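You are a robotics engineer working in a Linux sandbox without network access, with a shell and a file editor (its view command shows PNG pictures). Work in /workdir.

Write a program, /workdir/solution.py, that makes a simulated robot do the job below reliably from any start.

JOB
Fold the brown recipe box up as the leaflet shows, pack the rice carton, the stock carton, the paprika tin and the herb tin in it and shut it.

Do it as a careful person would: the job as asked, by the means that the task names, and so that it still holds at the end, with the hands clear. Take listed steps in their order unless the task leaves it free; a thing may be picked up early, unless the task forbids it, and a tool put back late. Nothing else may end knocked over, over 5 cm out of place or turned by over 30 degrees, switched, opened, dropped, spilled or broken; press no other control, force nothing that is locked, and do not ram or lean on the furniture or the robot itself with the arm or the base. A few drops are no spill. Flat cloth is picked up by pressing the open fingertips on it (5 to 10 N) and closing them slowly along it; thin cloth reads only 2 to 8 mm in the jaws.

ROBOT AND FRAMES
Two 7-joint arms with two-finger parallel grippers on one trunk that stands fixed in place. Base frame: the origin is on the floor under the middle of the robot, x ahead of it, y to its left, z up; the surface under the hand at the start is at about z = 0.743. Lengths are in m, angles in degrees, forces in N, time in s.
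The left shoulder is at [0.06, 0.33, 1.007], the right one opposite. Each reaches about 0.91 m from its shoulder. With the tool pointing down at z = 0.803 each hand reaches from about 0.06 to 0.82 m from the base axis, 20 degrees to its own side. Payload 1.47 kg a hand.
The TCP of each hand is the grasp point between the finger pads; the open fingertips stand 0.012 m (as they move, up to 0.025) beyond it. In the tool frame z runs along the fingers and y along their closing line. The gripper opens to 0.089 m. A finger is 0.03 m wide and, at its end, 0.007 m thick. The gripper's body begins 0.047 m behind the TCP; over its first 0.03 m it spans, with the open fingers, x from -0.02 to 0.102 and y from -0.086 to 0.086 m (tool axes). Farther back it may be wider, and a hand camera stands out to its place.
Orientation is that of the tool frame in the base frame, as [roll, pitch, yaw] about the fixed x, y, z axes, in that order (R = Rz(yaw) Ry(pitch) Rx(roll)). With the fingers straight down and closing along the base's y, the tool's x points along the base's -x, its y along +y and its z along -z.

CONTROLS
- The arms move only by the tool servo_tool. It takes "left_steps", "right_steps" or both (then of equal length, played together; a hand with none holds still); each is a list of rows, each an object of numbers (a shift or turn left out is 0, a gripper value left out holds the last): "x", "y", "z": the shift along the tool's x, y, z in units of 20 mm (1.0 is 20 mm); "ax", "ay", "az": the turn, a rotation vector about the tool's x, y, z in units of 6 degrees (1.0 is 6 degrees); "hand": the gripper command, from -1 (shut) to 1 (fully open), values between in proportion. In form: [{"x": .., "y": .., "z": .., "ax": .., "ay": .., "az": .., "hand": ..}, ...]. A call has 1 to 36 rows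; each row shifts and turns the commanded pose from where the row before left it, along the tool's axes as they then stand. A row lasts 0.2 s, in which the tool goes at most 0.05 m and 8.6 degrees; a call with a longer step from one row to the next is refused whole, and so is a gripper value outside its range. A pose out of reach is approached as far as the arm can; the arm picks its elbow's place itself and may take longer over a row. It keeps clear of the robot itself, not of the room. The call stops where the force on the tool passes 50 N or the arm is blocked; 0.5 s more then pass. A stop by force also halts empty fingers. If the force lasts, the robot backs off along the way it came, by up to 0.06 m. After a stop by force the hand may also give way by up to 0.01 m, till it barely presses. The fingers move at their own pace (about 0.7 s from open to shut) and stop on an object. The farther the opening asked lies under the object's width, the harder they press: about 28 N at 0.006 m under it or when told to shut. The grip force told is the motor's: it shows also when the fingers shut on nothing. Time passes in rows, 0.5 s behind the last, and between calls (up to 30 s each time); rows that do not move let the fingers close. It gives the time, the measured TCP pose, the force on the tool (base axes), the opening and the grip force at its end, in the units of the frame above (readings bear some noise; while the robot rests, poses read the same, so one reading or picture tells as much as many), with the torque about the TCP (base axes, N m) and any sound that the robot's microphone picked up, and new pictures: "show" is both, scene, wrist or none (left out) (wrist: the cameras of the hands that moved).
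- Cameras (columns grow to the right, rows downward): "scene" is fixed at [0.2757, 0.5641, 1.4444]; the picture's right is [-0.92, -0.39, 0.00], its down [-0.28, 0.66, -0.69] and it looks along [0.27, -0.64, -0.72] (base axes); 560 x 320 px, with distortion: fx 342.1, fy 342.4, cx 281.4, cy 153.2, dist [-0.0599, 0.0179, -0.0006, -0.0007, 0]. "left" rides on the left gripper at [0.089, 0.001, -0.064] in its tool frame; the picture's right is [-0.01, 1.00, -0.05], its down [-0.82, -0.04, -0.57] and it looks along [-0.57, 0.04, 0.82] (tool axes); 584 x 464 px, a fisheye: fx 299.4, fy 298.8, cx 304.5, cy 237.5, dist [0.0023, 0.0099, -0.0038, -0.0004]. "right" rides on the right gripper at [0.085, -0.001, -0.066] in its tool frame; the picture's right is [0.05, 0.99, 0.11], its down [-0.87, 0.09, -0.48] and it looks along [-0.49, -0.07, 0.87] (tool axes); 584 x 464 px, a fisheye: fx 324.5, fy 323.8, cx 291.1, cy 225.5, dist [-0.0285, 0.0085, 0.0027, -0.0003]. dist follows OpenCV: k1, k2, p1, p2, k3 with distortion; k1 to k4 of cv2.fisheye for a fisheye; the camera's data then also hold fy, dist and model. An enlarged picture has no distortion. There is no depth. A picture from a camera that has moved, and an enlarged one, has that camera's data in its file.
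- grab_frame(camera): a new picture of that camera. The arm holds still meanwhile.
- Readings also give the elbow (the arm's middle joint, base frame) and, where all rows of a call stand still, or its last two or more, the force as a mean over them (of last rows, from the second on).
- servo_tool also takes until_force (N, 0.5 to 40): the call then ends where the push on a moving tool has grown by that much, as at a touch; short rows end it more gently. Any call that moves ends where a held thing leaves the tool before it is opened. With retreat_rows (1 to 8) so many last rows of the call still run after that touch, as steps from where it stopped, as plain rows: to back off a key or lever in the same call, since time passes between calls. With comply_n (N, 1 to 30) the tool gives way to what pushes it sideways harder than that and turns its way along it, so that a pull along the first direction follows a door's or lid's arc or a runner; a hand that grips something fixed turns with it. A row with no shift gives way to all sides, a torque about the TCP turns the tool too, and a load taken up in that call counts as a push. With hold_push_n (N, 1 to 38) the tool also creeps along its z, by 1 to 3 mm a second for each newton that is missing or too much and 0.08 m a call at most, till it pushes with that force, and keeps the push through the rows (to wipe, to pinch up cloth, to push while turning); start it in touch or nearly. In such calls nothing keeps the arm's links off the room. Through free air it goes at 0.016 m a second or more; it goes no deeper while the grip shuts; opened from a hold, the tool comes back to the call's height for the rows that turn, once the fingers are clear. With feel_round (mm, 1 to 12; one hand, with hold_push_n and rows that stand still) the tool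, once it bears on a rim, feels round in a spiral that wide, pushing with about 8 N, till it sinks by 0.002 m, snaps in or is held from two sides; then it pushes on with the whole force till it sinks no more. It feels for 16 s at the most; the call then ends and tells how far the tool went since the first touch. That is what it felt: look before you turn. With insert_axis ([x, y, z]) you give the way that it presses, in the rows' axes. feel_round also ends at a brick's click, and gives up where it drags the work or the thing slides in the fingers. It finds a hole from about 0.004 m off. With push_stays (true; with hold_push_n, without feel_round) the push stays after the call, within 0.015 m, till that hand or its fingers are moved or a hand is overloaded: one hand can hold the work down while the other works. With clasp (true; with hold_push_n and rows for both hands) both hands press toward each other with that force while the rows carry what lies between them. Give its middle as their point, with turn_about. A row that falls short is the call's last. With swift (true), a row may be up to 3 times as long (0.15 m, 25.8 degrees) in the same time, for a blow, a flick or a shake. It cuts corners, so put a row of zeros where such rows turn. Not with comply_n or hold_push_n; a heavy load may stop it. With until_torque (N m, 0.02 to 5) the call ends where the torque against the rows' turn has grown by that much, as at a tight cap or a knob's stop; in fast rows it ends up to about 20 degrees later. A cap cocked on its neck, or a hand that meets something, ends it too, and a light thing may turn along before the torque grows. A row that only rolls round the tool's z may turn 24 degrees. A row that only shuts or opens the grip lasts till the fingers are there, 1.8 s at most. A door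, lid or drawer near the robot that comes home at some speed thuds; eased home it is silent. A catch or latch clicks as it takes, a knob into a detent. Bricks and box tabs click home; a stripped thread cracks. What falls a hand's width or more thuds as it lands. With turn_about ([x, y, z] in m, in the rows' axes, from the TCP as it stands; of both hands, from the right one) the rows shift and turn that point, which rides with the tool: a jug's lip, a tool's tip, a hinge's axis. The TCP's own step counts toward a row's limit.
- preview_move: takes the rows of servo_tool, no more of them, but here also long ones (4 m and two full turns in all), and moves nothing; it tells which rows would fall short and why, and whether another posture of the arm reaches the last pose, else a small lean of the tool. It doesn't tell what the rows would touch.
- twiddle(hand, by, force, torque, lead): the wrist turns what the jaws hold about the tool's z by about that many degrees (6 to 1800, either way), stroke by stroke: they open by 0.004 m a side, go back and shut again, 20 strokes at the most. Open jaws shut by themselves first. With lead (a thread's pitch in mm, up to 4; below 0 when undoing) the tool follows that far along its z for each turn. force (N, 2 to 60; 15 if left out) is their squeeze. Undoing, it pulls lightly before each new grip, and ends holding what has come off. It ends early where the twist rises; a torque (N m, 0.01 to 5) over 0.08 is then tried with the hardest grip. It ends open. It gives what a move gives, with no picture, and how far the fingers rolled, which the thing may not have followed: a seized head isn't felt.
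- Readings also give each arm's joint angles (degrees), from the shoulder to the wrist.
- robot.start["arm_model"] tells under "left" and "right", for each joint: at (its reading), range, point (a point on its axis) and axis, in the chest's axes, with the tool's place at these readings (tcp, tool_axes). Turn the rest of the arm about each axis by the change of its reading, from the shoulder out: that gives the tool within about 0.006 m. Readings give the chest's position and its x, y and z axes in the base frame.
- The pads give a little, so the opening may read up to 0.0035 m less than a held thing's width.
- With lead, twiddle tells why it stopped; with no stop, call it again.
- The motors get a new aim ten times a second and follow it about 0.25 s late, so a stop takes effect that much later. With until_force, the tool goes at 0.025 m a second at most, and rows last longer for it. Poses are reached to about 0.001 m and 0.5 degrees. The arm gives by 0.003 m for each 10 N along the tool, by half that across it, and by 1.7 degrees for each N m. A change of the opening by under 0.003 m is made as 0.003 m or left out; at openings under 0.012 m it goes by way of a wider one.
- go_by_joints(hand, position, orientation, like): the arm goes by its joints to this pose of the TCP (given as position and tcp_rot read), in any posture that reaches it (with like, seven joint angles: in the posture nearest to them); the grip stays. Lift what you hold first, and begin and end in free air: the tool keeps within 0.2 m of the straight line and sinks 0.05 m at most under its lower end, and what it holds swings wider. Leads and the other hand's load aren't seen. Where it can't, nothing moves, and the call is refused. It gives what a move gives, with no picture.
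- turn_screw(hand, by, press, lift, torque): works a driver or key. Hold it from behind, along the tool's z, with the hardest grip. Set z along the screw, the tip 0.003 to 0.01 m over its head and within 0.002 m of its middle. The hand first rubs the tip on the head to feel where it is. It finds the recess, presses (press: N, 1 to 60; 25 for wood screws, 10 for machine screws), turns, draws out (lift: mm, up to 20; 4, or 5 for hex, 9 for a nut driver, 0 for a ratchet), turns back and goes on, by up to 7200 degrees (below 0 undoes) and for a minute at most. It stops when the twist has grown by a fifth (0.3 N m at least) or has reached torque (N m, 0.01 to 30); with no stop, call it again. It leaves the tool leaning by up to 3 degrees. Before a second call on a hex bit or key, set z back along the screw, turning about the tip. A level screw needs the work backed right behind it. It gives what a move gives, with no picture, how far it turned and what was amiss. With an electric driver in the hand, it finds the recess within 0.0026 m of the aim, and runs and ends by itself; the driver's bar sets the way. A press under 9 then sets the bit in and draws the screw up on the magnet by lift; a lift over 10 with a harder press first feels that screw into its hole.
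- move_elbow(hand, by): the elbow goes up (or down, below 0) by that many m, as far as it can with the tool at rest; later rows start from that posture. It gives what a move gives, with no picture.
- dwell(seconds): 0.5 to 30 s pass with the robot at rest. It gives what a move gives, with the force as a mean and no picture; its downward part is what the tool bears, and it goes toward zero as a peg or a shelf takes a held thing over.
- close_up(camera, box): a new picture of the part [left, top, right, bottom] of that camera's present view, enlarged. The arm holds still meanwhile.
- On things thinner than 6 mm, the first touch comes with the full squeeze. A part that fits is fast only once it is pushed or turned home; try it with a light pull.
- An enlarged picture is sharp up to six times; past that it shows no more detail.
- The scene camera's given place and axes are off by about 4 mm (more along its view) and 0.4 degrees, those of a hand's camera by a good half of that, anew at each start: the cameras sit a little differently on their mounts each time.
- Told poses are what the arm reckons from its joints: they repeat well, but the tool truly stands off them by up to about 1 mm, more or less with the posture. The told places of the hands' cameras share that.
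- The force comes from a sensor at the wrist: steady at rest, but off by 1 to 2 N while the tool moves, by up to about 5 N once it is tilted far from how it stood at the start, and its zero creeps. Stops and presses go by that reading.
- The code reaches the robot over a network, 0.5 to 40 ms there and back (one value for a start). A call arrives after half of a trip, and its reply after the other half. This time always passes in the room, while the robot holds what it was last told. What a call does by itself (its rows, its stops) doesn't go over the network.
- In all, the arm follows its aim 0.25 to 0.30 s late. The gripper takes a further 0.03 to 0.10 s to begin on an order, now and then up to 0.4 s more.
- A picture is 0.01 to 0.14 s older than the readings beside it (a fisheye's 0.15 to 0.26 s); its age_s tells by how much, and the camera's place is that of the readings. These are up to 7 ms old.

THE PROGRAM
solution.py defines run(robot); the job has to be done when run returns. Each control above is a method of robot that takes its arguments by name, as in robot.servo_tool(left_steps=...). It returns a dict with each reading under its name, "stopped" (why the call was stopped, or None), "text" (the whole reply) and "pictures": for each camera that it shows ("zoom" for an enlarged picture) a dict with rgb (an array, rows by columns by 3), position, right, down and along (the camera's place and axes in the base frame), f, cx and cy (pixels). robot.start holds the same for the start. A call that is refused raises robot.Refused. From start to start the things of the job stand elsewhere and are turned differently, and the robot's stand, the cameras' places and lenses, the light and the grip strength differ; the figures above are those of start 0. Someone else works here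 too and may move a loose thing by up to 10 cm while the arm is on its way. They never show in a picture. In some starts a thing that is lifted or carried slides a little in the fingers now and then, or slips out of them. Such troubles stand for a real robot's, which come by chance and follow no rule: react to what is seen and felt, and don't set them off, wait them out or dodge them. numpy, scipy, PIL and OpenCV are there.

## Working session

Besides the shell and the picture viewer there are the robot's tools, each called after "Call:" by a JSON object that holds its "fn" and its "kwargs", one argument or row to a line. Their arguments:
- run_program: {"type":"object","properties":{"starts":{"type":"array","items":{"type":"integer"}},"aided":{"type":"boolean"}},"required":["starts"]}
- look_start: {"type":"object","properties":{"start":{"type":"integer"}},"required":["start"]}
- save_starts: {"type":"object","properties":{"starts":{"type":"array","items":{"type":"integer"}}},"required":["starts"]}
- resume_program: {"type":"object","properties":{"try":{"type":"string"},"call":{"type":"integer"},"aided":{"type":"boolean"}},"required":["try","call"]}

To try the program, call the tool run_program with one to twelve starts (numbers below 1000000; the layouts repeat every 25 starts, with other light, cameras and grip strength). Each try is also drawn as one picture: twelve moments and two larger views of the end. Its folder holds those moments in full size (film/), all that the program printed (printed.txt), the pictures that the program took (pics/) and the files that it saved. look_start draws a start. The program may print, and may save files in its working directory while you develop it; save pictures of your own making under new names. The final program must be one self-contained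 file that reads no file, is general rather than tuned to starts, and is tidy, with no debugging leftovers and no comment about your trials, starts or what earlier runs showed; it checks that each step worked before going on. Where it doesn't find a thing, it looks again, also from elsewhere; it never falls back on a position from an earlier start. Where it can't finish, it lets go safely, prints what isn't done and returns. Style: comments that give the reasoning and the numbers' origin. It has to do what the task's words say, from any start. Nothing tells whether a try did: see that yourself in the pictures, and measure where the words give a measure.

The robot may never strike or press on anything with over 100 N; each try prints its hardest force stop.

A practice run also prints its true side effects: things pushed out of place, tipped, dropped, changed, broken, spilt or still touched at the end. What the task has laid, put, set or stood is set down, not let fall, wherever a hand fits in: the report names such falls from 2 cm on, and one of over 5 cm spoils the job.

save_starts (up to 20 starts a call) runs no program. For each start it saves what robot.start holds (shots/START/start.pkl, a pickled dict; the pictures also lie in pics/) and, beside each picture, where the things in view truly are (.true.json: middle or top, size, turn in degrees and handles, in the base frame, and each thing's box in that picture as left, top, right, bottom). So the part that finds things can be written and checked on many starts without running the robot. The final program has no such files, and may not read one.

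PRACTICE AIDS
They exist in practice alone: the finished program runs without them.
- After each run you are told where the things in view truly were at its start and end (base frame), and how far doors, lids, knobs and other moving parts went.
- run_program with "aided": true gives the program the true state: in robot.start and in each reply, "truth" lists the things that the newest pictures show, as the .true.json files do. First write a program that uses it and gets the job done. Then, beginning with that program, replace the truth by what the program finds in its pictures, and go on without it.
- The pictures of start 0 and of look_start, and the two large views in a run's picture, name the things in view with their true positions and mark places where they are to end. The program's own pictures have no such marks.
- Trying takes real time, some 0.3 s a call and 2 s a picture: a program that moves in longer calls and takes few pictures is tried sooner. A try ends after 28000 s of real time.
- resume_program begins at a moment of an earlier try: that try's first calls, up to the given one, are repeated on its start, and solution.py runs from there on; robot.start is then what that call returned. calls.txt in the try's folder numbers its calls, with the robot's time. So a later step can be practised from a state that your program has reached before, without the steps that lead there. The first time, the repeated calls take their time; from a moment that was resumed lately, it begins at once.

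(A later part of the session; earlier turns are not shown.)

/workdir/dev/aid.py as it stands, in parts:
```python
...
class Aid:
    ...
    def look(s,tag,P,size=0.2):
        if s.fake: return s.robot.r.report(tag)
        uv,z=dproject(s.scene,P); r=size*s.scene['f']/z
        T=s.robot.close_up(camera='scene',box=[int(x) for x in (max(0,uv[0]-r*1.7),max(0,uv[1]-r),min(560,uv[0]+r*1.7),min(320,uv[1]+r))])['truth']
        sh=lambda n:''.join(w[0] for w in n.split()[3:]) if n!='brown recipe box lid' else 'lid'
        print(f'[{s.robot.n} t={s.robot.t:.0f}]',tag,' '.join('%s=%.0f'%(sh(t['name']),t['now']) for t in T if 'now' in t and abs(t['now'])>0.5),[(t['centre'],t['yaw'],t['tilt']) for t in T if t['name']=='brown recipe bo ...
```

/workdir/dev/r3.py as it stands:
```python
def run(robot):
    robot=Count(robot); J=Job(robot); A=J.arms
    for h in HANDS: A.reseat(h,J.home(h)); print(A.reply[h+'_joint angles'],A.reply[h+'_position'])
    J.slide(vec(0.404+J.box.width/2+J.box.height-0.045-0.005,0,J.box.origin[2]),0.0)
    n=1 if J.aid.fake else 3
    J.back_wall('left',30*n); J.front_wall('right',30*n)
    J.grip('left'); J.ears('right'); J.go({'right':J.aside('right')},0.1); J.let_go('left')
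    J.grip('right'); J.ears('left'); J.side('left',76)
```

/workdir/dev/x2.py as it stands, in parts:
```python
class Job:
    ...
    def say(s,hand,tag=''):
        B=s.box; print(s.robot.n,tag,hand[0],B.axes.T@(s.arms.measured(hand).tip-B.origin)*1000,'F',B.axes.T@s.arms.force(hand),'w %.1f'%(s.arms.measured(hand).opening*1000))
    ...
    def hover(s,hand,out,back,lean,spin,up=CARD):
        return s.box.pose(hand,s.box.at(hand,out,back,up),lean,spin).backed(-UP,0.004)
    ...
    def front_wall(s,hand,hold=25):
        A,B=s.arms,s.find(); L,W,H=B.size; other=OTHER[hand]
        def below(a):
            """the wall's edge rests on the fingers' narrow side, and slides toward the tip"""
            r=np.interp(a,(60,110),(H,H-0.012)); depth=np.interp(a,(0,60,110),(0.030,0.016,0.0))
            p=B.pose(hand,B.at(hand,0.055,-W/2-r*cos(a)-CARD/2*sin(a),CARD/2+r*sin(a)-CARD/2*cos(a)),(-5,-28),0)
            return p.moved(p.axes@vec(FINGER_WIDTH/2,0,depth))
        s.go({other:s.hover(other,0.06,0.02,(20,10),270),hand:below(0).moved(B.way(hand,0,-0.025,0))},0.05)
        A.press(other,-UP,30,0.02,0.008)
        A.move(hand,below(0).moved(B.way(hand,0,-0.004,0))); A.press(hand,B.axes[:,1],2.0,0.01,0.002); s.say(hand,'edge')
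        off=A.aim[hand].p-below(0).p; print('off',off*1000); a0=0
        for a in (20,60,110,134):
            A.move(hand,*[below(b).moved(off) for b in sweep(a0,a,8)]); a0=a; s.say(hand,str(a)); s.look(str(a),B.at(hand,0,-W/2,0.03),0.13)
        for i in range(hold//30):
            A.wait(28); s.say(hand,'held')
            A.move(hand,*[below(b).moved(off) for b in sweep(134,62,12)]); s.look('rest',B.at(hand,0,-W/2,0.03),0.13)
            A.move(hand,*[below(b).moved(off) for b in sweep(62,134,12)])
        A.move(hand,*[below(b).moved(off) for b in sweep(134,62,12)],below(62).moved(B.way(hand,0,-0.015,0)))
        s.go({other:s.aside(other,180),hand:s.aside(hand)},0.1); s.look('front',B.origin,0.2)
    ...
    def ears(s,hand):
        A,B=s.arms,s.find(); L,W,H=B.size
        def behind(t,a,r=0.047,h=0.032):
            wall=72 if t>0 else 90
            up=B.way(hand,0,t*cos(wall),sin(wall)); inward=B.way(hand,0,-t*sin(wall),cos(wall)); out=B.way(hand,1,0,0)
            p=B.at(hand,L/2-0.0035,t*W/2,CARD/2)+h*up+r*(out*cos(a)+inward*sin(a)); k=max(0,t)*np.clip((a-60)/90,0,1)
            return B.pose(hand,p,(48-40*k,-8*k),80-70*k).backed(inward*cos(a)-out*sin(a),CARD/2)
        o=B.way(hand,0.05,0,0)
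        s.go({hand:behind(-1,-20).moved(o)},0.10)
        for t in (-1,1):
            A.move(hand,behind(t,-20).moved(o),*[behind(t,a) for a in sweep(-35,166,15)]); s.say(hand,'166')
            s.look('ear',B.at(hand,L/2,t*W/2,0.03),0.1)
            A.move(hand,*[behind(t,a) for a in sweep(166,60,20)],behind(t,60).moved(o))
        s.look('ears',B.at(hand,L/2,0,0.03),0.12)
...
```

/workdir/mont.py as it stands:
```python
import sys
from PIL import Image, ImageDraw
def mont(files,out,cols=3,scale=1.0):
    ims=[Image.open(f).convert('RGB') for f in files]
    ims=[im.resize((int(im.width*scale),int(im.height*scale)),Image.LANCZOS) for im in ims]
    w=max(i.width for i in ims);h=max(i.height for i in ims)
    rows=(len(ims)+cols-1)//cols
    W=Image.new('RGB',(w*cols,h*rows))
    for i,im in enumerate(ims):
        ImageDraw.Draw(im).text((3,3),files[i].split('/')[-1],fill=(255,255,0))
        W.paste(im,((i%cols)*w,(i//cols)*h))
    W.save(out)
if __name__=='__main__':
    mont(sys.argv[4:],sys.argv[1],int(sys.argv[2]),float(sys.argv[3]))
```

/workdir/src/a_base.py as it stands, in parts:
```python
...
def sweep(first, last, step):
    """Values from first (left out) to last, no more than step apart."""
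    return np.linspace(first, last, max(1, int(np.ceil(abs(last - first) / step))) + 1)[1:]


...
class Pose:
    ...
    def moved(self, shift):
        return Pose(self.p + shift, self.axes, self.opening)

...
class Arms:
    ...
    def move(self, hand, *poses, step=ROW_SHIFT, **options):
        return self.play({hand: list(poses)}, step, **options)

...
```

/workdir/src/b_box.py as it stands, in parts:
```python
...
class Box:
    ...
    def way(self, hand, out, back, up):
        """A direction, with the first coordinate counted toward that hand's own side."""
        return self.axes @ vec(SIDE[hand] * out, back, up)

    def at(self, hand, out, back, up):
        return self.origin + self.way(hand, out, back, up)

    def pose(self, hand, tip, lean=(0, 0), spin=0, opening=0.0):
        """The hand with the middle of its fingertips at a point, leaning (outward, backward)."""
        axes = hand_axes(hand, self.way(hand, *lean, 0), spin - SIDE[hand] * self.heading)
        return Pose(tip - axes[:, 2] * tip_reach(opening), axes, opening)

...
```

```bash
cd /workdir && cat rep.py && cat fk.py && cat z.sh && cat mk.sh
```

```text
"""my own rough physics stand-in of box + hands, for clearance checks (dev only)"""
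import mujoco, numpy as np, cv2, types
from scipy.spatial.transform import Rotation as Rot
from scipy.spatial import ConvexHull
import os; JOINTS=os.environ.get('Q')
def load(*parts):
    m=types.ModuleType('S'); src=''.join(open(f'/workdir/src/{p}.py').read() for p in parts)
    open('/tmp/S.py','w').write(src); exec(compile(src,'/tmp/S.py','exec'),m.__dict__); return m
def bx(x,y,z): return [(a,b,c) for a in x for b in y for c in z]
def ring(rx,ry,z,x0=0,n=12,p=1): return [(x0+rx*np.sign(np.cos(t))*abs(np.cos(t))**p,ry*np.sign(np.sin(t))*abs(np.sin(t))**p,z) for t in np.arange(n)*2*np.pi/n]
BODY={'body':ring(25,52,-48,3,16,.5)+ring(32,52,-100,1,16,.6)+ring(38,47,-152,0,16,.8),'wrist':ring(40,40,-152)+ring(42,42,-290),'plug':bx((-9,9),(-54,0),(-176,-158)),
 'mic':bx((-57,-30),(-20,20),(-121,-84)),'cam':[(x,y,z) for y in(-15,15) for x,z in((74,-78),(100,-58),(114,-84),(90,-102))],'rod':bx((34,38),(-5,5),(-130,-118))+bx((82,86),(-5,5),(-98,-86))}
def FING(s): return {'pad':bx((-15.5,15.5),(0,s*6.5),(-41,0))+bx((-8.5,8.5),(s*13,),(-41,-9)),
   'link':bx((-14,14),(s*2,s*15),(-50,-41))+bx((-9,9),(s*22,s*32),(-67,-57))}
def KN(s): return bx((-6.5,6.5),(s*28,s*52),(-75,-62))
class Fake:
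    class Refused(Exception): pass
    def __init__(s,S,box,edge=None,items=(),frac=0.53,strength=1.0,mu_f=0.8,mu_c=0.4,folded=False,seed=0):
        s.S=S; s.size=box.size; s.z=box.origin[2]; s.frac=frac; s.rng=np.random.default_rng(seed)
        P=S.cut_pattern(*box.size); s.P=P; meshes=[]; s.verts={}
        def geom(name,v,extra):
            v=np.array(v,float); s.verts[name]=v
            meshes.append(f'<mesh name="{name}" vertex="{" ".join("%.5f"%x for x in v.ravel())}"/>'); return f'<geom name="{name}" type="mesh" mesh="{name}" {extra}/>'
        s.clen={}
        def body(n):
            par,c,w,o=P[n]; o=np.array(o)
            on=o[np.abs((o-c)@w)<1e-6]; s.clen[n]=np.linalg.norm(on[0]-on[-1]) if par else 0
            q=Rot.from_matrix(box.axes).as_quat(scalar_first=True)
            x=f'<body name="{n}"'+(f' pos="{box.origin[0]} {box.origin[1]} {s.z+0.0015}" quat="{q[0]} {q[1]} {q[2]} {q[3]}"><joint type="free" armature="0.00002"/>' if par is None else
              f'><joint name="{n}" pos="{c[0]} {c[1]} 0" axis="{w[1]} {-w[0]} 0" armature="0.00004" damping="{0.02*s.clen[n]}" stiffness="1" frictionloss="{0.1*s.clen[n]*strength}" range="-170 175"/>')
            x+=geom(n,[(u,v,z) for u,v in o for z in(-.0014,.0014)],f'density="150" friction="{mu_c}" contype="1" conaffinity="15"')
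            return x+''.join(body(k) for k in P if P[k][0]==n)+'</body>'
        xml=body('floor'); eq=''; act=''
        for i,h in enumerate(S.HANDS):
            y=0.2-0.4*i; at=f'friction="{mu_f}" contype="{2<<i}" conaffinity="{9+(4>>i)}" density="0"'
            xml+=f'<body name="m{h}" mocap="true" pos="0.44 {y} 1.03" quat="0 0 1 0"/><body name="{h}" gravcomp="1" pos="0.44 {y} 1.03" quat="0 0 1 0"><freejoint/><inertial pos="0 0 0" mass="1" diaginertia=".01 .01 .01"/>'
            for k,v in BODY.items(): xml+=geom(f'{h[0].upper()}.{k}',np.array(v)/1000,at)
            for sg in(-1,1):
                for k,G in(('f',FING(sg)),('k',{'kn':KN(sg)})):
                    xml+=f'<body gravcomp="1"><inertial pos="0 0 0" mass=".05" diaginertia=".0001 .0001 .0001"/><joint name="{h}{k}y{sg}" type="slide" axis="0 {sg} 0" armature=".3" damping="60"/><joint name="{h}{k}z{sg}" type="slide" axis="0 0 1" armature=".3" damping="100"/>'
                    xml+=''.join(geom(f'{h[0].upper()}.{n}{"-+"[sg>0]}',np.array(v)/1000,at) for n,v in G.items())+'</body>'
                    act+=f'<position name="{h}{k}y{sg}" joint="{h}{k}y{sg}" kp="20000" forcerange="-24 24"/><position name="{h}{k}z{sg}" joint="{h}{k}z{sg}" kp="40000"/>'
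            xml+='</body>'
            eq+=f'<weld body1="m{h}" body2="{h}" solref="-1050 -70" solimp=".5 .5 .001"/><joint joint1="{h}fy1" joint2="{h}fy-1" solref=".003 1"/>'
            eq+=''.join(f'<joint name="{h} {k}" joint1="{h} {k}" polycoef="1.5708 0 0 0 0" active="false" solref=".004 1" solimp=".99 .99 .001"/>' for k in('outer','top','inner'))
        for n,p,sz,m in items: xml+=f'<body name="{n}" pos="{p[0]} {p[1]} {p[2]}"><freejoint/>'+geom(n,bx(*[(-a/2,a/2) for a in sz]),f'mass="{m}" friction=".4" contype="1" conaffinity="15"')+'</body>'
        edge=box.origin[0]-box.width/2-0.03 if edge is None else edge; s.edge=edge
        s.m=m=mujoco.MjModel.from_xml_string(f'<mujoco><option timestep="0.001" integrator="implicitfast" cone="elliptic" impratio="10"/><default><geom solref=".003 1" solimp=".97 .995 .0005"/></default><asset>{"".join(meshes)}</asset><worldbody><geom name="table" type="box" size=".4 .5 .02" pos="{edge+.4} 0 {s.z-.02}" friction=".35" contype="8" conaffinity="7"/>{xml}</worldbody><equality>{eq}</equality><actuator>{act}</actuator></mujoco>')
        s.d=d=mujoco.MjData(m); s.names=[n for n in P if n!='floor']; s.j=np.array([m.joint(n).id for n in s.names]); s.q=m.jnt_qposadr[s.j]
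        s.My=np.array([s.clen[n] for n in s.names])*1.05*strength; s.peak=np.zeros(len(s.j)); s.rest=np.zeros(len(s.j))
        s.cmd={h:(d.mocap_pos[i].copy(),np.diag([-1.,1,-1])) for i,h in enumerate(S.HANDS)}; s.w={h:.089 for h in S.HANDS}; s.wa=dict(s.w)
        s.locked={h:False for h in S.HANDS}; s.sound=''
        if folded:
            for i,n in enumerate(s.names):
                if n in('front','back') or n.split()[-1] in('ear','outer','top','inner'):
                    d.qpos[s.q[i]]=np.pi/2; s.peak[i]=np.radians(130 if n in('front','back') else 160 if 'ear' in n else 90); s.rest[i]=s.peak[i]*.52
        s.hg={h:[g for g in range(m.ngeom) if m.geom(g).name[:2]==h[0].upper()+'.'] for h in S.HANDS}
        s.og=[g for g in range(m.ngeom) if m.geom(g).name[1]!='.']; s.gn=[m.geom(g).name for g in range(m.ngeom)]
        s.ai={h:[(m.actuator(f'{h}{k}y{sg}').id,m.actuator(f'{h}{k}z{sg}').id,k) for sg in(-1,1) for k in 'fk'] for h in S.HANDS}
        s.fq={h:m.joint(h+'fy1').qposadr[0] for h in S.HANDS}
        s.near={}; s.touch={}; s.frames=[]; s.calls=0; import kin; s.arm={h:kin.Arm(h) for h in S.HANDS}
        for h in S.HANDS: s.arm[h].go(*s.cmd[h],n=10)
        for i in range(50): s.tick()
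        s.start=s.reply()
    def tick(s):
        m,d=s.m,s.d; a=d.qpos[s.q]; e=np.radians(12)
        s.peak=np.maximum(s.peak,abs(a)); span=np.maximum(e,s.peak*(1.04-s.frac))
        s.rest=np.clip(s.rest,a-span,a+span); s.rest+=np.where(s.peak>2*e,np.maximum(0,a*(s.frac+.09)-s.rest),0)*.01/20
        m.jnt_stiffness[s.j]=s.My/span; m.qpos_spring[s.q]=s.rest
        for h in s.w:
            s.wa[h]+=np.clip(s.w[h]-s.wa[h],-.0013,.0013); w=min(.089,max(0,2*d.qpos[s.fq[h]]))
            for iy,iz,k in s.ai[h]:
                d.ctrl[iy]=s.wa[h]/2-(.001 if s.w[h]<1e-4 else 0) if k=='f' else .032*np.sin(w/.089*1.3)/np.sin(1.3); d.ctrl[iz]=s.S.tip_reach(w) if k=='f' else .0242-.02*(w/.089)**1.5
            if not s.locked[h]:
                o,t,i=(np.degrees(a[s.names.index(f'{h} {k}')]) for k in('outer','top','inner'))
                if t+i>177 and abs(o-90)<8:
                    s.locked[h]=True; s.sound='click'
                    for k in('outer','top','inner'): d.eq_active[m.equality(f'{h} {k}').id]=1
        mujoco.mj_step(m,d,10)
    def forces(s):
        F={h:np.zeros(3) for h in s.w}; f=np.zeros(6); pair={}
        for i,c in enumerate(s.d.contact):
            for k,sg in((0,-1),(1,1)):
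                n=s.gn[c.geom[k]]
                if n[1]=='.':
                    mujoco.mj_contactForce(s.m,s.d,i,f); F['left' if n[0]=='L' else 'right']+=sg*c.frame.reshape(3,3).T@f[:3]
                    key=(n.rstrip('+-'),s.gn[c.geom[1-k]].rstrip('+-')); pair[key]=pair.get(key,0)+f[0]
        for k,v in pair.items(): s.touch[k]=max(s.touch.get(k,0),v)
        return F
    def watch(s):
        m,d=s.m,s.d; s.forces()
        for h,(p,R) in s.cmd.items():
            sg=-s.S.SIDE[h]; q=p-.2468*R[:,2]-[.06,.33*sg,1.007]; al=q@R[:,2]; k=(h,'REACH')
            s.near[k]=min(s.near.get(k,1),.637-np.hypot(al,np.linalg.norm(q-al*R[:,2])-.076))
            a=s.arm[h]; q0=a.q.copy(); a.go(p,R,n=2); mg=np.degrees(np.minimum(a.q-a.lim[:,0],a.lim[:,1]-a.q))
            for i in range(7): k=(h,f'J.{i+1}'); s.near[k]=min(s.near.get(k,1),mg[i]/1000)
            k=(h,'J.rate'); s.near[k]=min(s.near.get(k,1),(45-np.degrees(abs(a.q-q0).max()))/1000)
            P=a.fk(a.q)[2]; k=(h,'J.base'); s.near[k]=min(s.near.get(k,1),min(np.hypot(*(x[:2]-P[0][:2])) for x in (P[5],P[6],p-.15*R[:,2]))-.12)
        for A,B in((s.hg['left'],s.hg['right']+s.og),(s.hg['right'],s.og)):
            for a in A:
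                for b in B:
                    if 'pad' in s.gn[a] and s.gn[b][1]!='.': continue
                    if np.linalg.norm(d.geom_xpos[a]-d.geom_xpos[b])>m.geom_rbound[a]+m.geom_rbound[b]+.03: continue
                    x=mujoco.mj_geomDistance(m,d,a,b,.03,None); k=(s.gn[a].rstrip('+-'),s.gn[b].rstrip('+-'))
                    if x!=0: s.near[k]=min(s.near.get(k,1),x)
    def reply(s,stopped=None):
        r={'stopped':stopped,'text':'','time_s':s.d.time}; F=s.forces()
        if s.sound: r['sound']=s.sound; s.sound=''
        for h in s.w:
            b=s.d.body(h); r[h+'_position']=b.xpos.copy(); r[h+'_tcp_rot']=Rot.from_matrix(b.xmat.reshape(3,3)).as_euler('xyz',degrees=True)
            r[h+'_joint angles']=np.degrees(s.arm[h].q); r[h+'_force']=F[h]+s.rng.normal(0,.1,3); r[h+'_width']=max(0,2*s.d.qpos[s.fq[h]])
        return r
    def servo_tool(s,left_steps,right_steps,until_force=None,show=None):
        s.calls+=1; F0=s.forces()
        for rows in zip(left_steps,right_steps):
            leg=[]
            for h,r in zip(s.w,rows):
                p,R=s.cmd[h]; dp=R@[r['x'],r['y'],r['z']]*.02; w=np.radians([r['ax'],r['ay'],r['az']])*6
                assert np.linalg.norm(dp)<.0501 and np.linalg.norm(w)<np.radians(8.61)
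                s.w[h]=(r['hand']+1)/2*.089; s.cmd[h]=p+dp,R@Rot.from_rotvec(w).as_matrix(); leg.append((p,R,dp,w))
            n=20 if not until_force else max(20,int(max(np.linalg.norm(l[2]) for l in leg)/.00025))
            if all(np.linalg.norm(l[2])+np.linalg.norm(l[3])<1e-6 for l in leg): n=max(n,int(max(abs(s.w[h]-s.wa[h]) for h in s.w)/.0013))
            T=np.arange(1,n+1)/n; Q=[(Rot.from_matrix(R)*Rot.from_rotvec(T[:,None]*w)).as_quat(scalar_first=True) for p,R,dp,w in leg]
            for k in range(n):
                for i,(p,R,dp,w) in enumerate(leg): s.d.mocap_pos[i]=p+dp*T[k]; s.d.mocap_quat[i]=Q[i][k]
                s.tick()
                if until_force and any(np.linalg.norm(f-F0[h])>until_force for h,f in s.forces().items()):
                    for i,h in enumerate(s.w): b=s.d.body(h); s.cmd[h]=b.xpos.copy(),b.xmat.reshape(3,3).copy(); s.d.mocap_pos[i]=b.xpos
                    for k in range(25): s.tick()
                    return s.reply('touch')
            s.watch()
        for k in range(25): s.tick()
        return s.reply()
    def go_by_joints(s,hand,position,orientation,like):
        a=s.arm[hand]; q0=a.q.copy(); a.q=np.radians(like); R=Rot.from_euler('xyz',orientation,degrees=True).as_matrix(); q1=a.go(np.array(position),R,n=10).copy(); i=list(s.w).index(hand)
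        for t in np.linspace(0,1,150):
            p,X,_,_=a.fk(q0+t*(q1-q0)); s.d.mocap_pos[i]=p; s.d.mocap_quat[i]=Rot.from_matrix(X).as_quat(scalar_first=True); s.tick()
        s.cmd[hand]=np.array(position),R
        for k in range(25): s.tick()
        return s.reply()
    def truth(s):
        b=s.d.body('floor'); R=b.xmat.reshape(3,3)
        return s.S.Box([*b.xpos[:2],s.z],np.degrees(np.arctan2(R[1,1],R[0,1])),s.size,dict(zip(s.names,np.degrees(s.d.qpos[s.q]))))
    def report(s,tag,lim=0.008):
        t=s.truth(); sh=lambda n:''.join(w[0] for w in n.split()) if ' ' in n else n
        print(f'[{tag}] t={s.d.time:.0f}',(t.origin[:2]*1000).round(1),'%.1f'%t.heading,'tilt%.0f'%np.degrees(np.arccos(min(1,s.d.body('floor').xmat[8]))),' '.join(f'{sh(k)}={v:.0f}' for k,v in t.folds.items() if abs(v)>1.5))
        print('    touch',' '.join(f'{a}/{sh(b)}:{v:.1f}' for (a,b),v in s.touch.items() if v>.05),'| near',' '.join(f'{a}/{sh(b)}:{v*1000:.0f}' for (a,b),v in s.near.items() if v<(lim*2.5 if b[1]=='.' else lim)))
        if JOINTS: print('    q',*[np.degrees(s.arm[h].q).round().astype(int) for h in s.w])
        s.near={}; s.touch={}; s.snap(tag)
    def snap(s,tag=''):
        m,d=s.m,s.d; c=s.d.body('floor').xpos+[0,0,.09]; ims=[]
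        for az,el in((180,20),(100,10),(180,89)):
            e=np.array([np.cos(np.radians(az))*np.cos(np.radians(el)),np.sin(np.radians(az))*np.cos(np.radians(el)),np.sin(np.radians(el))]); r=np.cross([0,0,1],e); r/=np.linalg.norm(r); M=np.array([r,np.cross(r,e),e])
            im=np.full((260,330,3),255,np.uint8); zb=np.full(im.shape[:2],-9.); yy,xx=np.mgrid[:260,:330]
            for g in range(1,m.ngeom):
                i=m.geom_dataid[g]; V=m.mesh_vert[m.mesh_vertadr[i]:][:m.mesh_vertnum[i]]@d.geom_xmat[g].reshape(3,3).T+d.geom_xpos[g]; V=(V-c)@M.T*750+[165,130,0]
                col=np.array({'L.':(230,150,150),'R.':(150,220,150)}.get(s.gn[g][:2],(110,170,220))); H=ConvexHull(V)
                for f,q in zip(H.simplices,H.equations):
                    if q[2]<.02: continue
                    k=np.zeros(zb.shape,np.uint8); cv2.fillConvexPoly(k,V[f,:2].round().astype(np.int32),1); k=np.nonzero(k)
                    z=np.clip(-(q[0]*k[1]+q[1]*k[0]+q[3])/q[2],V[f,2].min(),V[f,2].max())/1000; ok=z>zb[k]; k=(k[0][ok],k[1][ok]); zb[k]=z[ok]; im[k]=col*(.6+.4*(q[:3]@[.4,-.6,.69]))
            ims.append(im)
        im=np.hstack(ims); cv2.putText(im,tag,(3,14),0,.5,(0,0,0)); s.frames.append(im)
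    def film(s,f='/workdir/v/r.png',sel=None):
        F=s.frames if sel is None else [s.frames[i] for i in sel]
        F=F+[F[0]*0+255]*(len(F)%2); cv2.imwrite(f,np.vstack([np.hstack(F[i:i+2]) for i in range(0,len(F),2)]))
import rep,types,sys,time,numpy as np,traceback
S=types.ModuleType('S'); exec(compile(open('solution.py').read(),'solution.py','exec'),S.__dict__)
folded='f' in sys.argv[1:]
F=rep.Fake(S,S.Box((0.505 if folded else 0.54,-0.01,0.7385),-2,(.208,.137,.063)),edge=0.404,folded=folded)
t=time.time()
try: S.run(F)
except Exception: traceback.print_exc()
print('real',time.time()-t); F.film()
#!/bin/bash
# z.sh cols scale idx... : montage of the last run's zoom pictures (1-based index), or pattern via PAT
R=${RUN:-$(ls -d runs/* | tail -1)}; c=$1; s=$2; shift 2; rm -f v/a.png
F=($(ls $R/pics/*${PAT:-zoom}.png)); L=(); if [ $# = 0 ]; then L=("${F[@]}"); else for i in "$@"; do L+=("${F[$((i-1))]}"); done; fi
python mont.py v/a.png $c $s "${L[@]}"
#!/bin/bash
# mk.sh files... -> solution.py
cat "$@" > /workdir/solution.py && python -m py_compile /workdir/solution.py
```

View /workdir/start0/pics/000_scene.png

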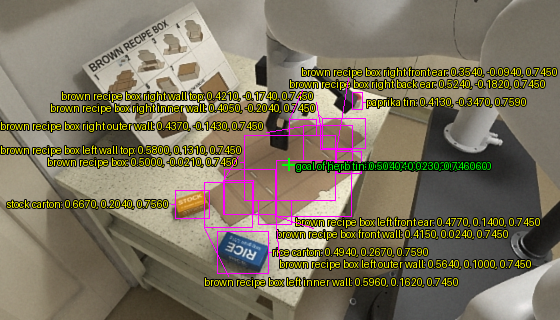

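```bash
cd /workdir && python - <<'E'
import re
s=open('dev/x2.py').read()
s=s.replace("s.hover(other,0.06,0.02,(20,10),270)","s.hover(other,0.06,0.005,(20,0),270)")
s=s.replace("return B.pose(hand,p,(48-40*k,-8*k),80-70*k).backed","return B.pose(hand,p,(48,-12*k),90).backed")
s=s.replace("""            A.move(hand,behind(t,-20).moved(o),*[behind(t,a) for a in sweep(-35,166,15)]); s.say(hand,'166')""","""            top=160 if t<0 else 140
            A.move(hand,behind(t,-20).moved(o),*[behind(t,a) for a in sweep(-35,top,15)]); s.say(hand,'top')""")
s=s.replace("sweep(166,60,20)],behind(t,60).moved(o))","sweep(top,50,20)],behind(t,50).moved(o))")
s=s.replace("""            A.move(hand,*[below(b).moved(off) for b in sweep(134,62,12)]); s.look('rest',B.at(hand,0,-W/2,0.03),0.13)
            A.move(hand,*[below(b).moved(off) for b in sweep(62,134,12)])
        A.move(hand,*[below(b).moved(off) for b in sweep(134,62,12)],below(62).moved(B.way(hand,0,-0.015,0)))""","""            A.move(hand,*back); s.look('rest',B.at(hand,0,-W/2,0.03),0.13)
            A.move(hand,*back[::-1],below(134).moved(off))
        A.move(hand,*back)""")
s=s.replace("        for i in range(hold//30):","        back=[below(b).moved(off) for b in sweep(134,110,8)]; back+=[back[-1].moved(B.way(hand,0,-d,0)) for d in sweep(0,0.05,0.01)]\n        for i in range(hold//30):")
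open('dev/x2.py','w').write(s)
E
./mk.sh src/a_base.py src/b_box.py dev/aid.py dev/x2.py dev/r3.py && python fk.py 2>&1 | cut -c1-330
```

```text
[ 17.4 -14.5  -8.1 131.4  -2.3  62.9 -79.4] [0.4 0.3 1. ]
[ 17.4 -14.5  -8.1 131.4  -2.3  62.9 -79.4] [ 0.4 -0.3  1. ]
slid [488.2  -0.6 738.5] -0.0849481478100104 target [485.5   0.  738.5]
11 seesaw r [  30.  -137.8  -11.1] F [ 0.  -0.2  2.4] w 0.0
[seesaw] t=16 [483.1  -0.7] -0.1 tilt15 front=-5 back=-2
    touch L.pad/lo:20.4 R.pad/ro:17.3 R.pad/front:2.5 | near 
17 hold r [ 30.4 -32.6  14.6] F [ 1.   1.1 31. ] w 0.0
[hold] t=23 [486.1  -3.4] -1.4 tilt0 back=24 lid=8 lw=8
    touch R.pad/front:2.2 L.pad/lw:3.0 L.link/lw:0.4 R.pad/floor:31.2 | near L.link/lw:0
18 138 l [-106.7  -28.8  112.1] F [-0.8  3.3  3. ] w 0.0
[138] t=27 [486.   -3.4] -1.4 tilt0 back=135 lid=4 lw=8
    touch R.pad/floor:33.5 L.pad/lw:4.8 R.mic/lid:2.6 R.mic/tuck:0.3 | near L.link/lw:0 R.mic/lid:-0 R.mic/tuck:-0
20 held l [-106.3  -30.4  112.3] F [-0.4  0.2  2. ] w 0.0
22 held l [-106.3  -30.5  112. ] F [0.2 0.9 3.4] w 0.0
[back] t=58 [483.1  -1.2] 0.7 tilt0 back=78
    touch R.pad/floor:33.5 R.mic/lid:3.1 L.pad/lw:4.8 L.link/lw:0.9 | near L.link/lw:-0 R.mic/lid:-0 R.mic/tuck:-0
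34 edge r [  57.9 -130.4  -33.7] F [ 0.2 -2.2 -0.8] w 0.0
off [1.3 0.  0. ]
35 20 r [  57.5 -129.4   -9.2] F [ 0.1 -1.7 -2.4] w 0.0
[20] t=72 [483.2  -1.1] 0.8 tilt0 front=20 back=77
    touch R.pad/floor:31.0 L.pad/floor:30.2 R.pad/front:3.4 | near R.link/front:7
36 60 r [  56.5 -107.1   32.5] F [-0.5 -1.8 -2.3] w 0.0
[60] t=73 [483.4  -1. ] 0.8 tilt0 front=59 back=77
    touch L.pad/floor:28.8 R.pad/front:3.3 | near 
37 110 r [ 55.5 -66.7  42.8] F [ 0.1 -3.7  1.1] w 0.0
[110] t=75 [484.7  -1.1] 1.5 tilt0 front=107 back=77
    touch L.pad/floor:28.9 R.pad/front:5.1 | near L.kn/front:4
38 134 r [ 54.8 -47.   33.8] F [-1.1 -1.9  4.6] w 0.0
[134] t=76 [485.   -1.1] 1.6 tilt0 front=131 back=77
    touch L.pad/floor:28.9 R.pad/front:4.7 | near L.kn/front:4
42 held r [ 55.  -46.8  33.7] F [-0.5 -1.2  4.2] w 0.0
[rest] t=107 [490.2  -1.1] 4.6 tilt0 front=75 back=77
    touch L.pad/floor:30.8 R.pad/front:5.9 | near L.link/front:8 L.kn/front:-13
[front] t=115 [490.4  -1.1] 4.7 tilt0 front=75 back=77
    touch L.pad/floor:30.4 R.pad/front:3.7 | near L.kn/front:3
49 pinch l [-44.  -68.5  32.9] F [-0.2 -0.4  0.4] w 2.7
50 down l [-44.  -68.7  32.3] F [-0.9 -0.8  9.3] w 2.7
52 top r [ 60.8 -41.5  33.5] F [ 1.6  1.2 -0.7] w 0.0
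[ear] t=125 [490.7   0.4] 5.2 tilt0 front=90 back=77 rfe=161
    touch L.pad/front:51.2 R.pad/rfe:2.5 | near R.link/rfe:5 R.link/front:4
54 top r [71.  43.2 44. ] F [ 3.9  0.5 -0.4] w 0.0
[ear] t=131 [494.6   6. ] 8.4 tilt4 front=92 back=84 rw=102 rfe=80 rbe=134
    touch L.pad/front:53.2 R.pad/rfe:1.6 R.cam/rw:9.6 R.pad/rbe:6.1 | near L.link/front:7 R.cam/rw:-0
[ears] t=132 [490.3   0.5] 5.0 tilt0 front=90 back=77 rw=50 rfe=79 rbe=68
    touch L.pad/front:52.7 R.cam/rw:2.4 R.pad/rbe:1.3 | near L.link/front:7 R.cam/rw:-0
62 pinch r [ 44.  -68.5  32.9] F [-0.1 -0.3  0.3] w 2.7
63 down r [ 44.1 -68.7  32.4] F [ 0.2 -0.8  9. ] w 2.7
65 top l [-60.8 -41.5  33.5] F [-1.6  1.1  0.2] w 0.0
[ear] t=154 [491.9  -0.9] 4.5 tilt0 front=90 back=77 lfe=160 rw=50 rfe=79 rbe=66
    touch L.pad/front:49.0 R.pad/front:68.5 L.pad/lfe:2.6 | near L.link/front:5
67 top l [-70.9  43.1  44.1] F [-4.2 -1.5 -0.7] w 0.0
[ear] t=160 [496.8  -5.8] 0.7 tilt2 front=91 back=84 lid=2 lw=102 lfe=79 lbe=134 rw=50 rfe=79 rbe=66
    touch R.pad/front:74.0 L.pad/lfe:1.5 L.cam/lw:8.1 L.pad/lbe:2.4 | near R.link/front:7 L.cam/lw:-0
[ears] t=161 [492.1  -0.7] 4.5 tilt0 front=90 back=77 lw=50 lfe=79 lbe=67 rw=50 rfe=79 rbe=66
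    touch R.pad/front:85.7 L.cam/lw:3.1 L.pad/lbe:1.9 | near L.cam/lw:-0 R.link/front:7
[tipped] t=165 [502.9   0.2] 4.5 tilt32 front=76 back=72 lw=50 lfe=79 lbe=66 rw=50 rfe=79 rbe=66
    touch R.pad/front:88.6 | near R.link/front:7
72 under l [-213.3  -24.9   13. ] F [-0.7  0.6 -0.2] w 0.0
73 set l [-212.8  -25.    12.6] F [-0.   0.3 -1. ] w 0.0
73 set r [ 43.3 -68.3  30.7] F [ 0.2 -0.8  1.2] w 2.4
[set] t=168 [492.9  -0.4] 4.0 tilt1 front=89 back=77 lo=13 lt=7 li=6 lw=50 lfe=79 lbe=66 rw=50 rfe=79 rbe=66
    touch R.pad/front:88.6 L.link/li:2.2 L.pad/li:1.1 | near L.link/li:-0 R.link/front:7
74 up43 l [-194.9  -25.    62. ] F [-1.5  1.8 -1.5] w 0.0
[up] t=169 [492.5  -0.1] 4.3 tilt1 front=90 back=75 lo=37 lt=5 li=4 lw=50 lfe=87 lbe=68 rw=50 rfe=79 rbe=66
    touch R.pad/front:62.4 L.pad/li:2.0 | near R.link/front:6
75 up90 l [-137.6    0.4  109.5] F [-1.3  1.1  0.3] w 49.9
[up] t=173 [491.1  -0.5] 4.8 tilt0 front=90 back=74 lo=88 lt=6 li=5 lw=50 lfe=89 lbe=89 rw=50 rfe=79 rbe=66
    touch R.pad/front:49.7 L.pad/li:2.7 | near R.link/front:6
76 45 l [-105.4    0.5   98.6] F [-3.4  1.1  1.4] w 49.8
[45] t=174 [491.6  -1.6] 4.5 tilt0 front=90 back=75 lo=91 lt=32 li=10 lw=50 lfe=90 lbe=94 rw=50 rfe=79 rbe=66
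    touch R.pad/front:48.1 L.pad/li:3.6 | near R.link/front:6
77 90 l [-85.1   0.1  69.4] F [-2.3  0.1  3.1] w 49.9
[90] t=176 [491.7  -1.7] 4.5 tilt0 front=90 back=80 lo=91 lt=69 li=18 lw=50 lfe=90 lbe=98 rw=50 rfe=79 rbe=66
    touch R.pad/front:48.6 L.pad/li:3.7 | near R.link/front:6
78 120 l [-84.3   0.1  48.5] F [-0.5  0.1  3.9] w 42.1
[120] t=177 [491.7  -1.4] 4.5 tilt0 front=90 back=85 lo=91 lt=93 li=23 lw=50 lfe=90 lbe=90 rw=50 rfe=79 rbe=66
    touch R.pad/front:48.0 L.pad/li:4.6 | near L.mic/lw:4 R.link/front:6
79 150 l [-90.4   0.1  34.5] F [ 0.7 -0.   5.2] w 28.9
[150] t=178 [491.9  -1.2] 4.5 tilt0 front=90 back=86 lo=90 lt=99 li=47 lw=45 lfe=90 lbe=90 rw=50 rfe=79 rbe=66
    touch R.pad/front:48.0 L.pad/li:4.3 L.pad/lo:2.4 L.mic/lw:0.2 | near L.mic/lw:0 R.link/front:6
80 170 l [-96.5   0.2  30.2] F [-0.5  1.8  7.9] w 16.9
[170] t=179 [492.   -1.3] 4.4 tilt0 front=90 back=86 lo=90 lt=99 li=69 lw=40 lfe=89 lbe=89 rw=50 rfe=79 rbe=66
    touch R.pad/front:49.5 L.mic/lw:1.3 L.pad/lo:4.9 L.pad/li:4.6 | near L.mic/lw:-0 L.link/lo:7 L.link/lt:7 R.link/front:6
   # 81 [] ['sound'] [  36.    18.7   -7.5  125.4    4.1   36.1 -150. ] [ 64.4  17.1 -26.8 129.8  13.1  35.6 113.3]
81 180 l [-100.4    0.2   27.2] F [ 0.6 -0.2  1.9] w 10.1
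[180] t=179 [492.1  -1. ] 4.5 tilt0 front=90 back=85 lo=90 lt=90 li=90 lw=41 lfe=89 lbe=89 rw=50 rfe=79 rbe=66
    touch R.pad/front:49.5 L.mic/lw:1.3 L.pad/lo:9.2 L.pad/li:9.8 | near L.mic/lw:-0 L.link/lo:5 L.link/lt:5 L.link/li:5 R.link/front:6
82 shut l [-100.5    0.2   27.2] F [ 9.3 -6.3 -4.4] w 9.6
[shut] t=180 [492.2  -0.8] 4.5 tilt0 front=90 back=85 lo=90 lt=90 li=90 lw=41 lfe=89 lbe=89 rw=50 rfe=79 rbe=66
    touch R.pad/front:48.0 L.mic/lw:2.1 L.pad/lo:24.2 L.pad/li:23.8 | near L.mic/lw:-0 L.link/lo:4 L.link/lt:4 L.link/li:4 R.link/front:6
[free] t=181 [492.1  -0.6] 4.6 tilt0 front=90 back=85 lo=90 lt=90 li=90 lw=49 lfe=89 lbe=89 rw=50 rfe=79 rbe=66
    touch R.pad/front:79.9 L.mic/lw:2.1 L.pad/lo:13.9 L.pad/li:20.5 | near L.mic/lw:-0 R.link/front:6
real 47.8708975315094
```

```bash
cd /workdir && sed -i 's/k=max(0,t)\*np.clip((a-60)\/90,0,1)/k=max(0,t)/; s/B.pose(hand,p,(48,-12\*k),90)/B.pose(hand,p,(48+4*k,-12*k),90)/' dev/x2.py && ./mk.sh src/a_base.py src/b_box.py dev/aid.py dev/x2.py dev/r3.py && python fk.py 2>&1 | cut -c1-230 | grep -A1 -E "^\[(ear|free)"
```

```text
[ear] t=125 [490.7   0.4] 5.2 tilt0 front=90 back=77 rfe=161
    touch L.pad/front:51.2 R.pad/rfe:2.5 | near R.link/rfe:5 R.link/front:4
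--
[ear] t=131 [492.    2.3] 6.3 tilt0 front=89 back=79 rfe=79 rbe=137
    touch L.pad/front:77.7 R.pad/rfe:1.6 R.pad/rbe:3.0 R.kn/rw:0.8 | near right/J.7:19 L.link/front:7 R.body/rw:2 R.kn/rw:-0 R.cam/rw:6
[ears] t=132 [490.3   0.1] 5.0 tilt0 front=90 back=77 rfe=79 rbe=70
    touch L.pad/front:49.0 R.pad/rbe:0.8 | near right/J.7:18 L.link/front:7
--
[ear] t=154 [492.2  -1.4] 4.5 tilt0 front=90 back=76 lfe=160 rfe=79 rbe=68
    touch L.pad/front:50.6 R.pad/front:72.3 L.pad/lfe:2.6 | near L.link/front:5 L.link/lfe:6
--
[ear] t=160 [492.9  -2.5] 3.7 tilt0 front=90 back=74 lfe=79 lbe=136 rfe=79 rbe=68
    touch R.pad/front:83.3 L.pad/lfe:1.4 L.pad/lbe:2.0 | near left/J.7:16 L.body/lw:7 L.kn/lw:4 R.link/front:7
[ears] t=162 [492.   -1.3] 4.5 tilt0 front=90 back=76 lfe=79 lbe=70 rfe=79 rbe=68
    touch R.pad/front:48.0 L.pad/lbe:1.2 | near left/J.7:15 R.link/front:7
--
[free] t=181 [491.9  -1.2] 4.6 tilt0 front=90 back=85 lo=90 lt=90 li=90 lfe=89 lbe=89 rfe=79 rbe=68
    touch R.pad/front:61.4 L.pad/lo:24.9 L.pad/li:23.2 | near R.link/front:6
```

Call:
{"fn": "run_program", "kwargs": {
  "starts": [24],
  "aided": true
}}

```text
start 24: the program crashed; ended at 361 s after 157 calls; force stops 0; side effects: gift box front is still touched; gift box left inner is still touched; picture: runs/023_start24/film.png
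truly, at the start (base frame, m): brown recipe box middle [0.54, -0.01, 0.74], turned -92.0 degrees; rice carton middle [0.478, 0.331, 0.754], turned -102.0 degrees; brown recipe box inside top [0.544, -0.01, 0.742], turned -92.0 degrees; stock carton middle [0.523, -0.268, 0.751], turned -84.0 degrees; paprika tin middle [0.677, 0.293, 0.753], turned -62.0 degrees; herb tin middle [0.773, -0.233, 0.753], turned -84.0 degrees; brown recipe box right front ear middle [0.437, -0.138, 0.74], turned to -0.0 degrees (shut 90.0, open 0.0); brown recipe box right outer wall middle [0.536, -0.146, 0.74], turned to 0.0 degrees (shut 90.0, open 0.0); brown recipe box right wall top middle [0.534, -0.181, 0.74], turned to 0.0 degrees (shut 90.0, open 0.0); brown recipe box front wall middle [0.44, -0.006, 0.74], turned to 0.0 degrees (shut 90.0, open 0.0); brown recipe box right inner wall middle [0.533, -0.215, 0.74], turned to 0.0 degrees (shut 90.0, open 0.0); brown recipe box right back ear middle [0.634, -0.144, 0.74], turned to 0.0 degrees (shut 90.0, open 0.0); brown recipe box left front ear middle [0.445, 0.125, 0.74], turned to -0.0 degrees (shut 90.0, open 0.0); brown recipe box back wall middle [0.64, -0.013, 0.74], turned to -0.0 degrees (shut 90.0, open 0.0); brown recipe box left inner wall middle [0.546, 0.196, 0.74], turned to 0.0 degrees (shut 90.0, open 0.0); brown recipe box left wall top middle [0.545, 0.161, 0.74], turned to 0.0 degrees (shut 90.0, open 0.0)
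truly, at the end (base frame, m): brown recipe box middle [0.509, -0.004, 0.74], turned -86.0 degrees; rice carton middle [0.478, 0.331, 0.754], turned -102.0 degrees; brown recipe box inside top [0.513, -0.004, 0.742], turned -86.0 degrees; stock carton middle [0.521, -0.269, 0.751], turned -83.0 degrees; paprika tin middle [0.677, 0.293, 0.753], turned -62.0 degrees; herb tin middle [0.773, -0.233, 0.753], turned -84.0 degrees; brown recipe box left inner wall middle [0.5, 0.121, 0.828], turned to 49.0 degrees (shut 90.0, open 0.0); brown recipe box front wall middle [0.44, -0.009, 0.772], turned to 89.8 degrees (shut 90.0, open 0.0); brown recipe box right front ear middle [0.478, -0.111, 0.771], turned to 83.0 degrees (shut 90.0, open 0.0); brown recipe box left wall top middle [0.5, 0.135, 0.797], turned to 10.6 degrees (shut 90.0, open 0.0); brown recipe box left outer wall middle [0.501, 0.117, 0.767], turned to 58.0 degrees (shut 90.0, open 0.0); brown recipe box left back ear middle [0.553, 0.108, 0.779], turned to 75.3 degrees (shut 90.0, open 0.0); brown recipe box left front ear middle [0.464, 0.095, 0.771], turned to 87.6 degrees (shut 90.0, open 0.0); brown recipe box left lid wing middle [0.616, 0.12, 0.864], turned to 3.3 degrees (shut 90.0, open 0.0); brown recipe box right outer wall middle [0.518, -0.14, 0.74], turned to 0.4 degrees (shut 90.0, open 0.0); brown recipe box right back ear middle [0.568, -0.112, 0.779], turned to 69.5 degrees (shut 90.0, open 0.0)
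truly, parts that move: brown recipe box right front ear turns from 90 (shut) to 0 (open) degrees: -0 at the start, -0 to 163.9 on the way, 83 at the end; brown recipe box right outer wall turns from 90 (shut) to 0 (open) degrees: 0 at the start, 0 to 1.2 on the way, 0.4 at the end; brown recipe box right wall top turns from 90 (shut) to 0 (open) degrees: 0 at the start, 0 to 0.1 on the way, 0.1 at the end; brown recipe box front wall turns from 90 (shut) to 0 (open) degrees: 0 at the start, -4.7 to 119.3 on the way, 89.8 at the end; brown recipe box right inner wall turns from 90 (shut) to 0 (open) degrees: 0 at the start, 0 to 0 on the way, 0 at the end; brown recipe box right back ear turns from 90 (shut) to 0 (open) degrees: 0 at the start, -0.6 to 139 on the way, 69.5 at the end; brown recipe box left front ear turns from 90 (shut) to 0 (open) degrees: -0 at the start, -0 to 162.5 on the way, 87.6 at the end; brown recipe box back wall turns from 90 (shut) to 0 (open) degrees: -0 at the start, -0.9 to 134.5 on the way, 68.8 at the end
0.8  0.8] w 49.6
[143 t=344] 45 liw=14 fw=90 lwt=27 rfe=83 low=90 lbe=95 lfe=90 llw=3 rbe=70 [([0.509, -0.004, 0.74], -86.0, 0)]
144 90 l [-82.3  -0.2  73.8] F [ 1.2 -0.7  5.4] w 52.4
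[145 t=346] 90 liw=62 lwt=13 fw=90 low=89 rfe=83 lfe=90 lbe=89 llw=3 bw=66 [([0.509, -0.004, 0.74], -86.0, 0)]
146 120 l [-87.4   2.7  52.8] F [-6.2  0.9  8.7] w 46.0
[147 t=348] 120 liw=62 lwt=12 low=90 fw=90 lfe=90 lbe=92 rfe=83 bw=67 llw=3 [([0.509, -0.004, 0.74], -86.0, 0)]
148 150 l [-91.3   3.8  44.8] F [-5.4 -1.1 17. ] w 38.4
[149 t=349] 150 lwt=8 liw=75 low=90 fw=90 lfe=90 lbe=91 rfe=83 bw=67 llw=3 [([0.509, -0.004, 0.74], -86.0, 0)]
150 170 l [-92.3   3.9  40.9] F [ 0.8 -0.8 17.6] w 39.2
[151 t=350] 170 lwt=7 liw=81 low=89 fw=90 lfe=90 lbe=89 rfe=83 bw=67 llw=3 [([0.509, -0.004, 0.74], -86.0, 0)]
152 180 l [-92.5   3.9  40.3] F [ 5.   1.6 15.3] w 38.4
[153 t=351] 180 lwt=7 liw=82 low=89 fw=90 lfe=90 lbe=89 rfe=83 bw=67 llw=3 [([0.509, -0.004, 0.74], -86.0, 0)]
154 shut l [-94.3   3.7  38.6] F [ 3.3  1.9 13.3] w 38.4
[155 t=357] shut lwt=10 liw=83 low=88 fw=90 lfe=90 lbe=89 rfe=83 bw=68 llw=3 [([0.509, -0.004, 0.74], -86.0, 0)]
   # 157 ['stopped in row 2 (left hand): the held thing left the tool; the commanded pose is now the measured one'] [] [30.8, 12.1, -3.3, 118.6, 1.1, 49.2, -148.8] [61.7, 18.1, -25.7, 127.3, 12.7, 36.8, 113.2]
Traceback (most recent call last):
  File "solution.py", line 470, in run
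    J.grip('right'); J.ears('left'); J.side('left',76)
                                     ~~~~~~^^^^^^^^^^^
  File "solution.py", line 462, in side
    A.move(hand,A.aim[hand].opened(0.03)); A.shift(hand,UP*0.08); s.look('free',hinge+UP*0.04,0.1)
                                           ~~~~~~~^^^^^^^^^^^^^^
  File "solution.py", line 182, in shift
    self.move(hand, self.aim[hand].moved(by), step=step)
    ~~~~~~~~~^^^^^^^^^^^^^^^^^^^^^^^^^^^^^^^^^^^^^^^^^^^
  File "solution.py", line 179, in move
    return self.play({hand: list(poses)}, step, **options)
           ~~~~~~~~~^^^^^^^^^^^^^^^^^^^^^^^^^^^^^^^^^^^^^^
  File "solution.py", line 175, in play
    raise Trouble(stopped or f"the {short[0]} hand fell short of its aim")
<run_path>.Trouble: stopped in row 2 (left hand): the held thing left the tool; the commanded pose is now the measured one
```

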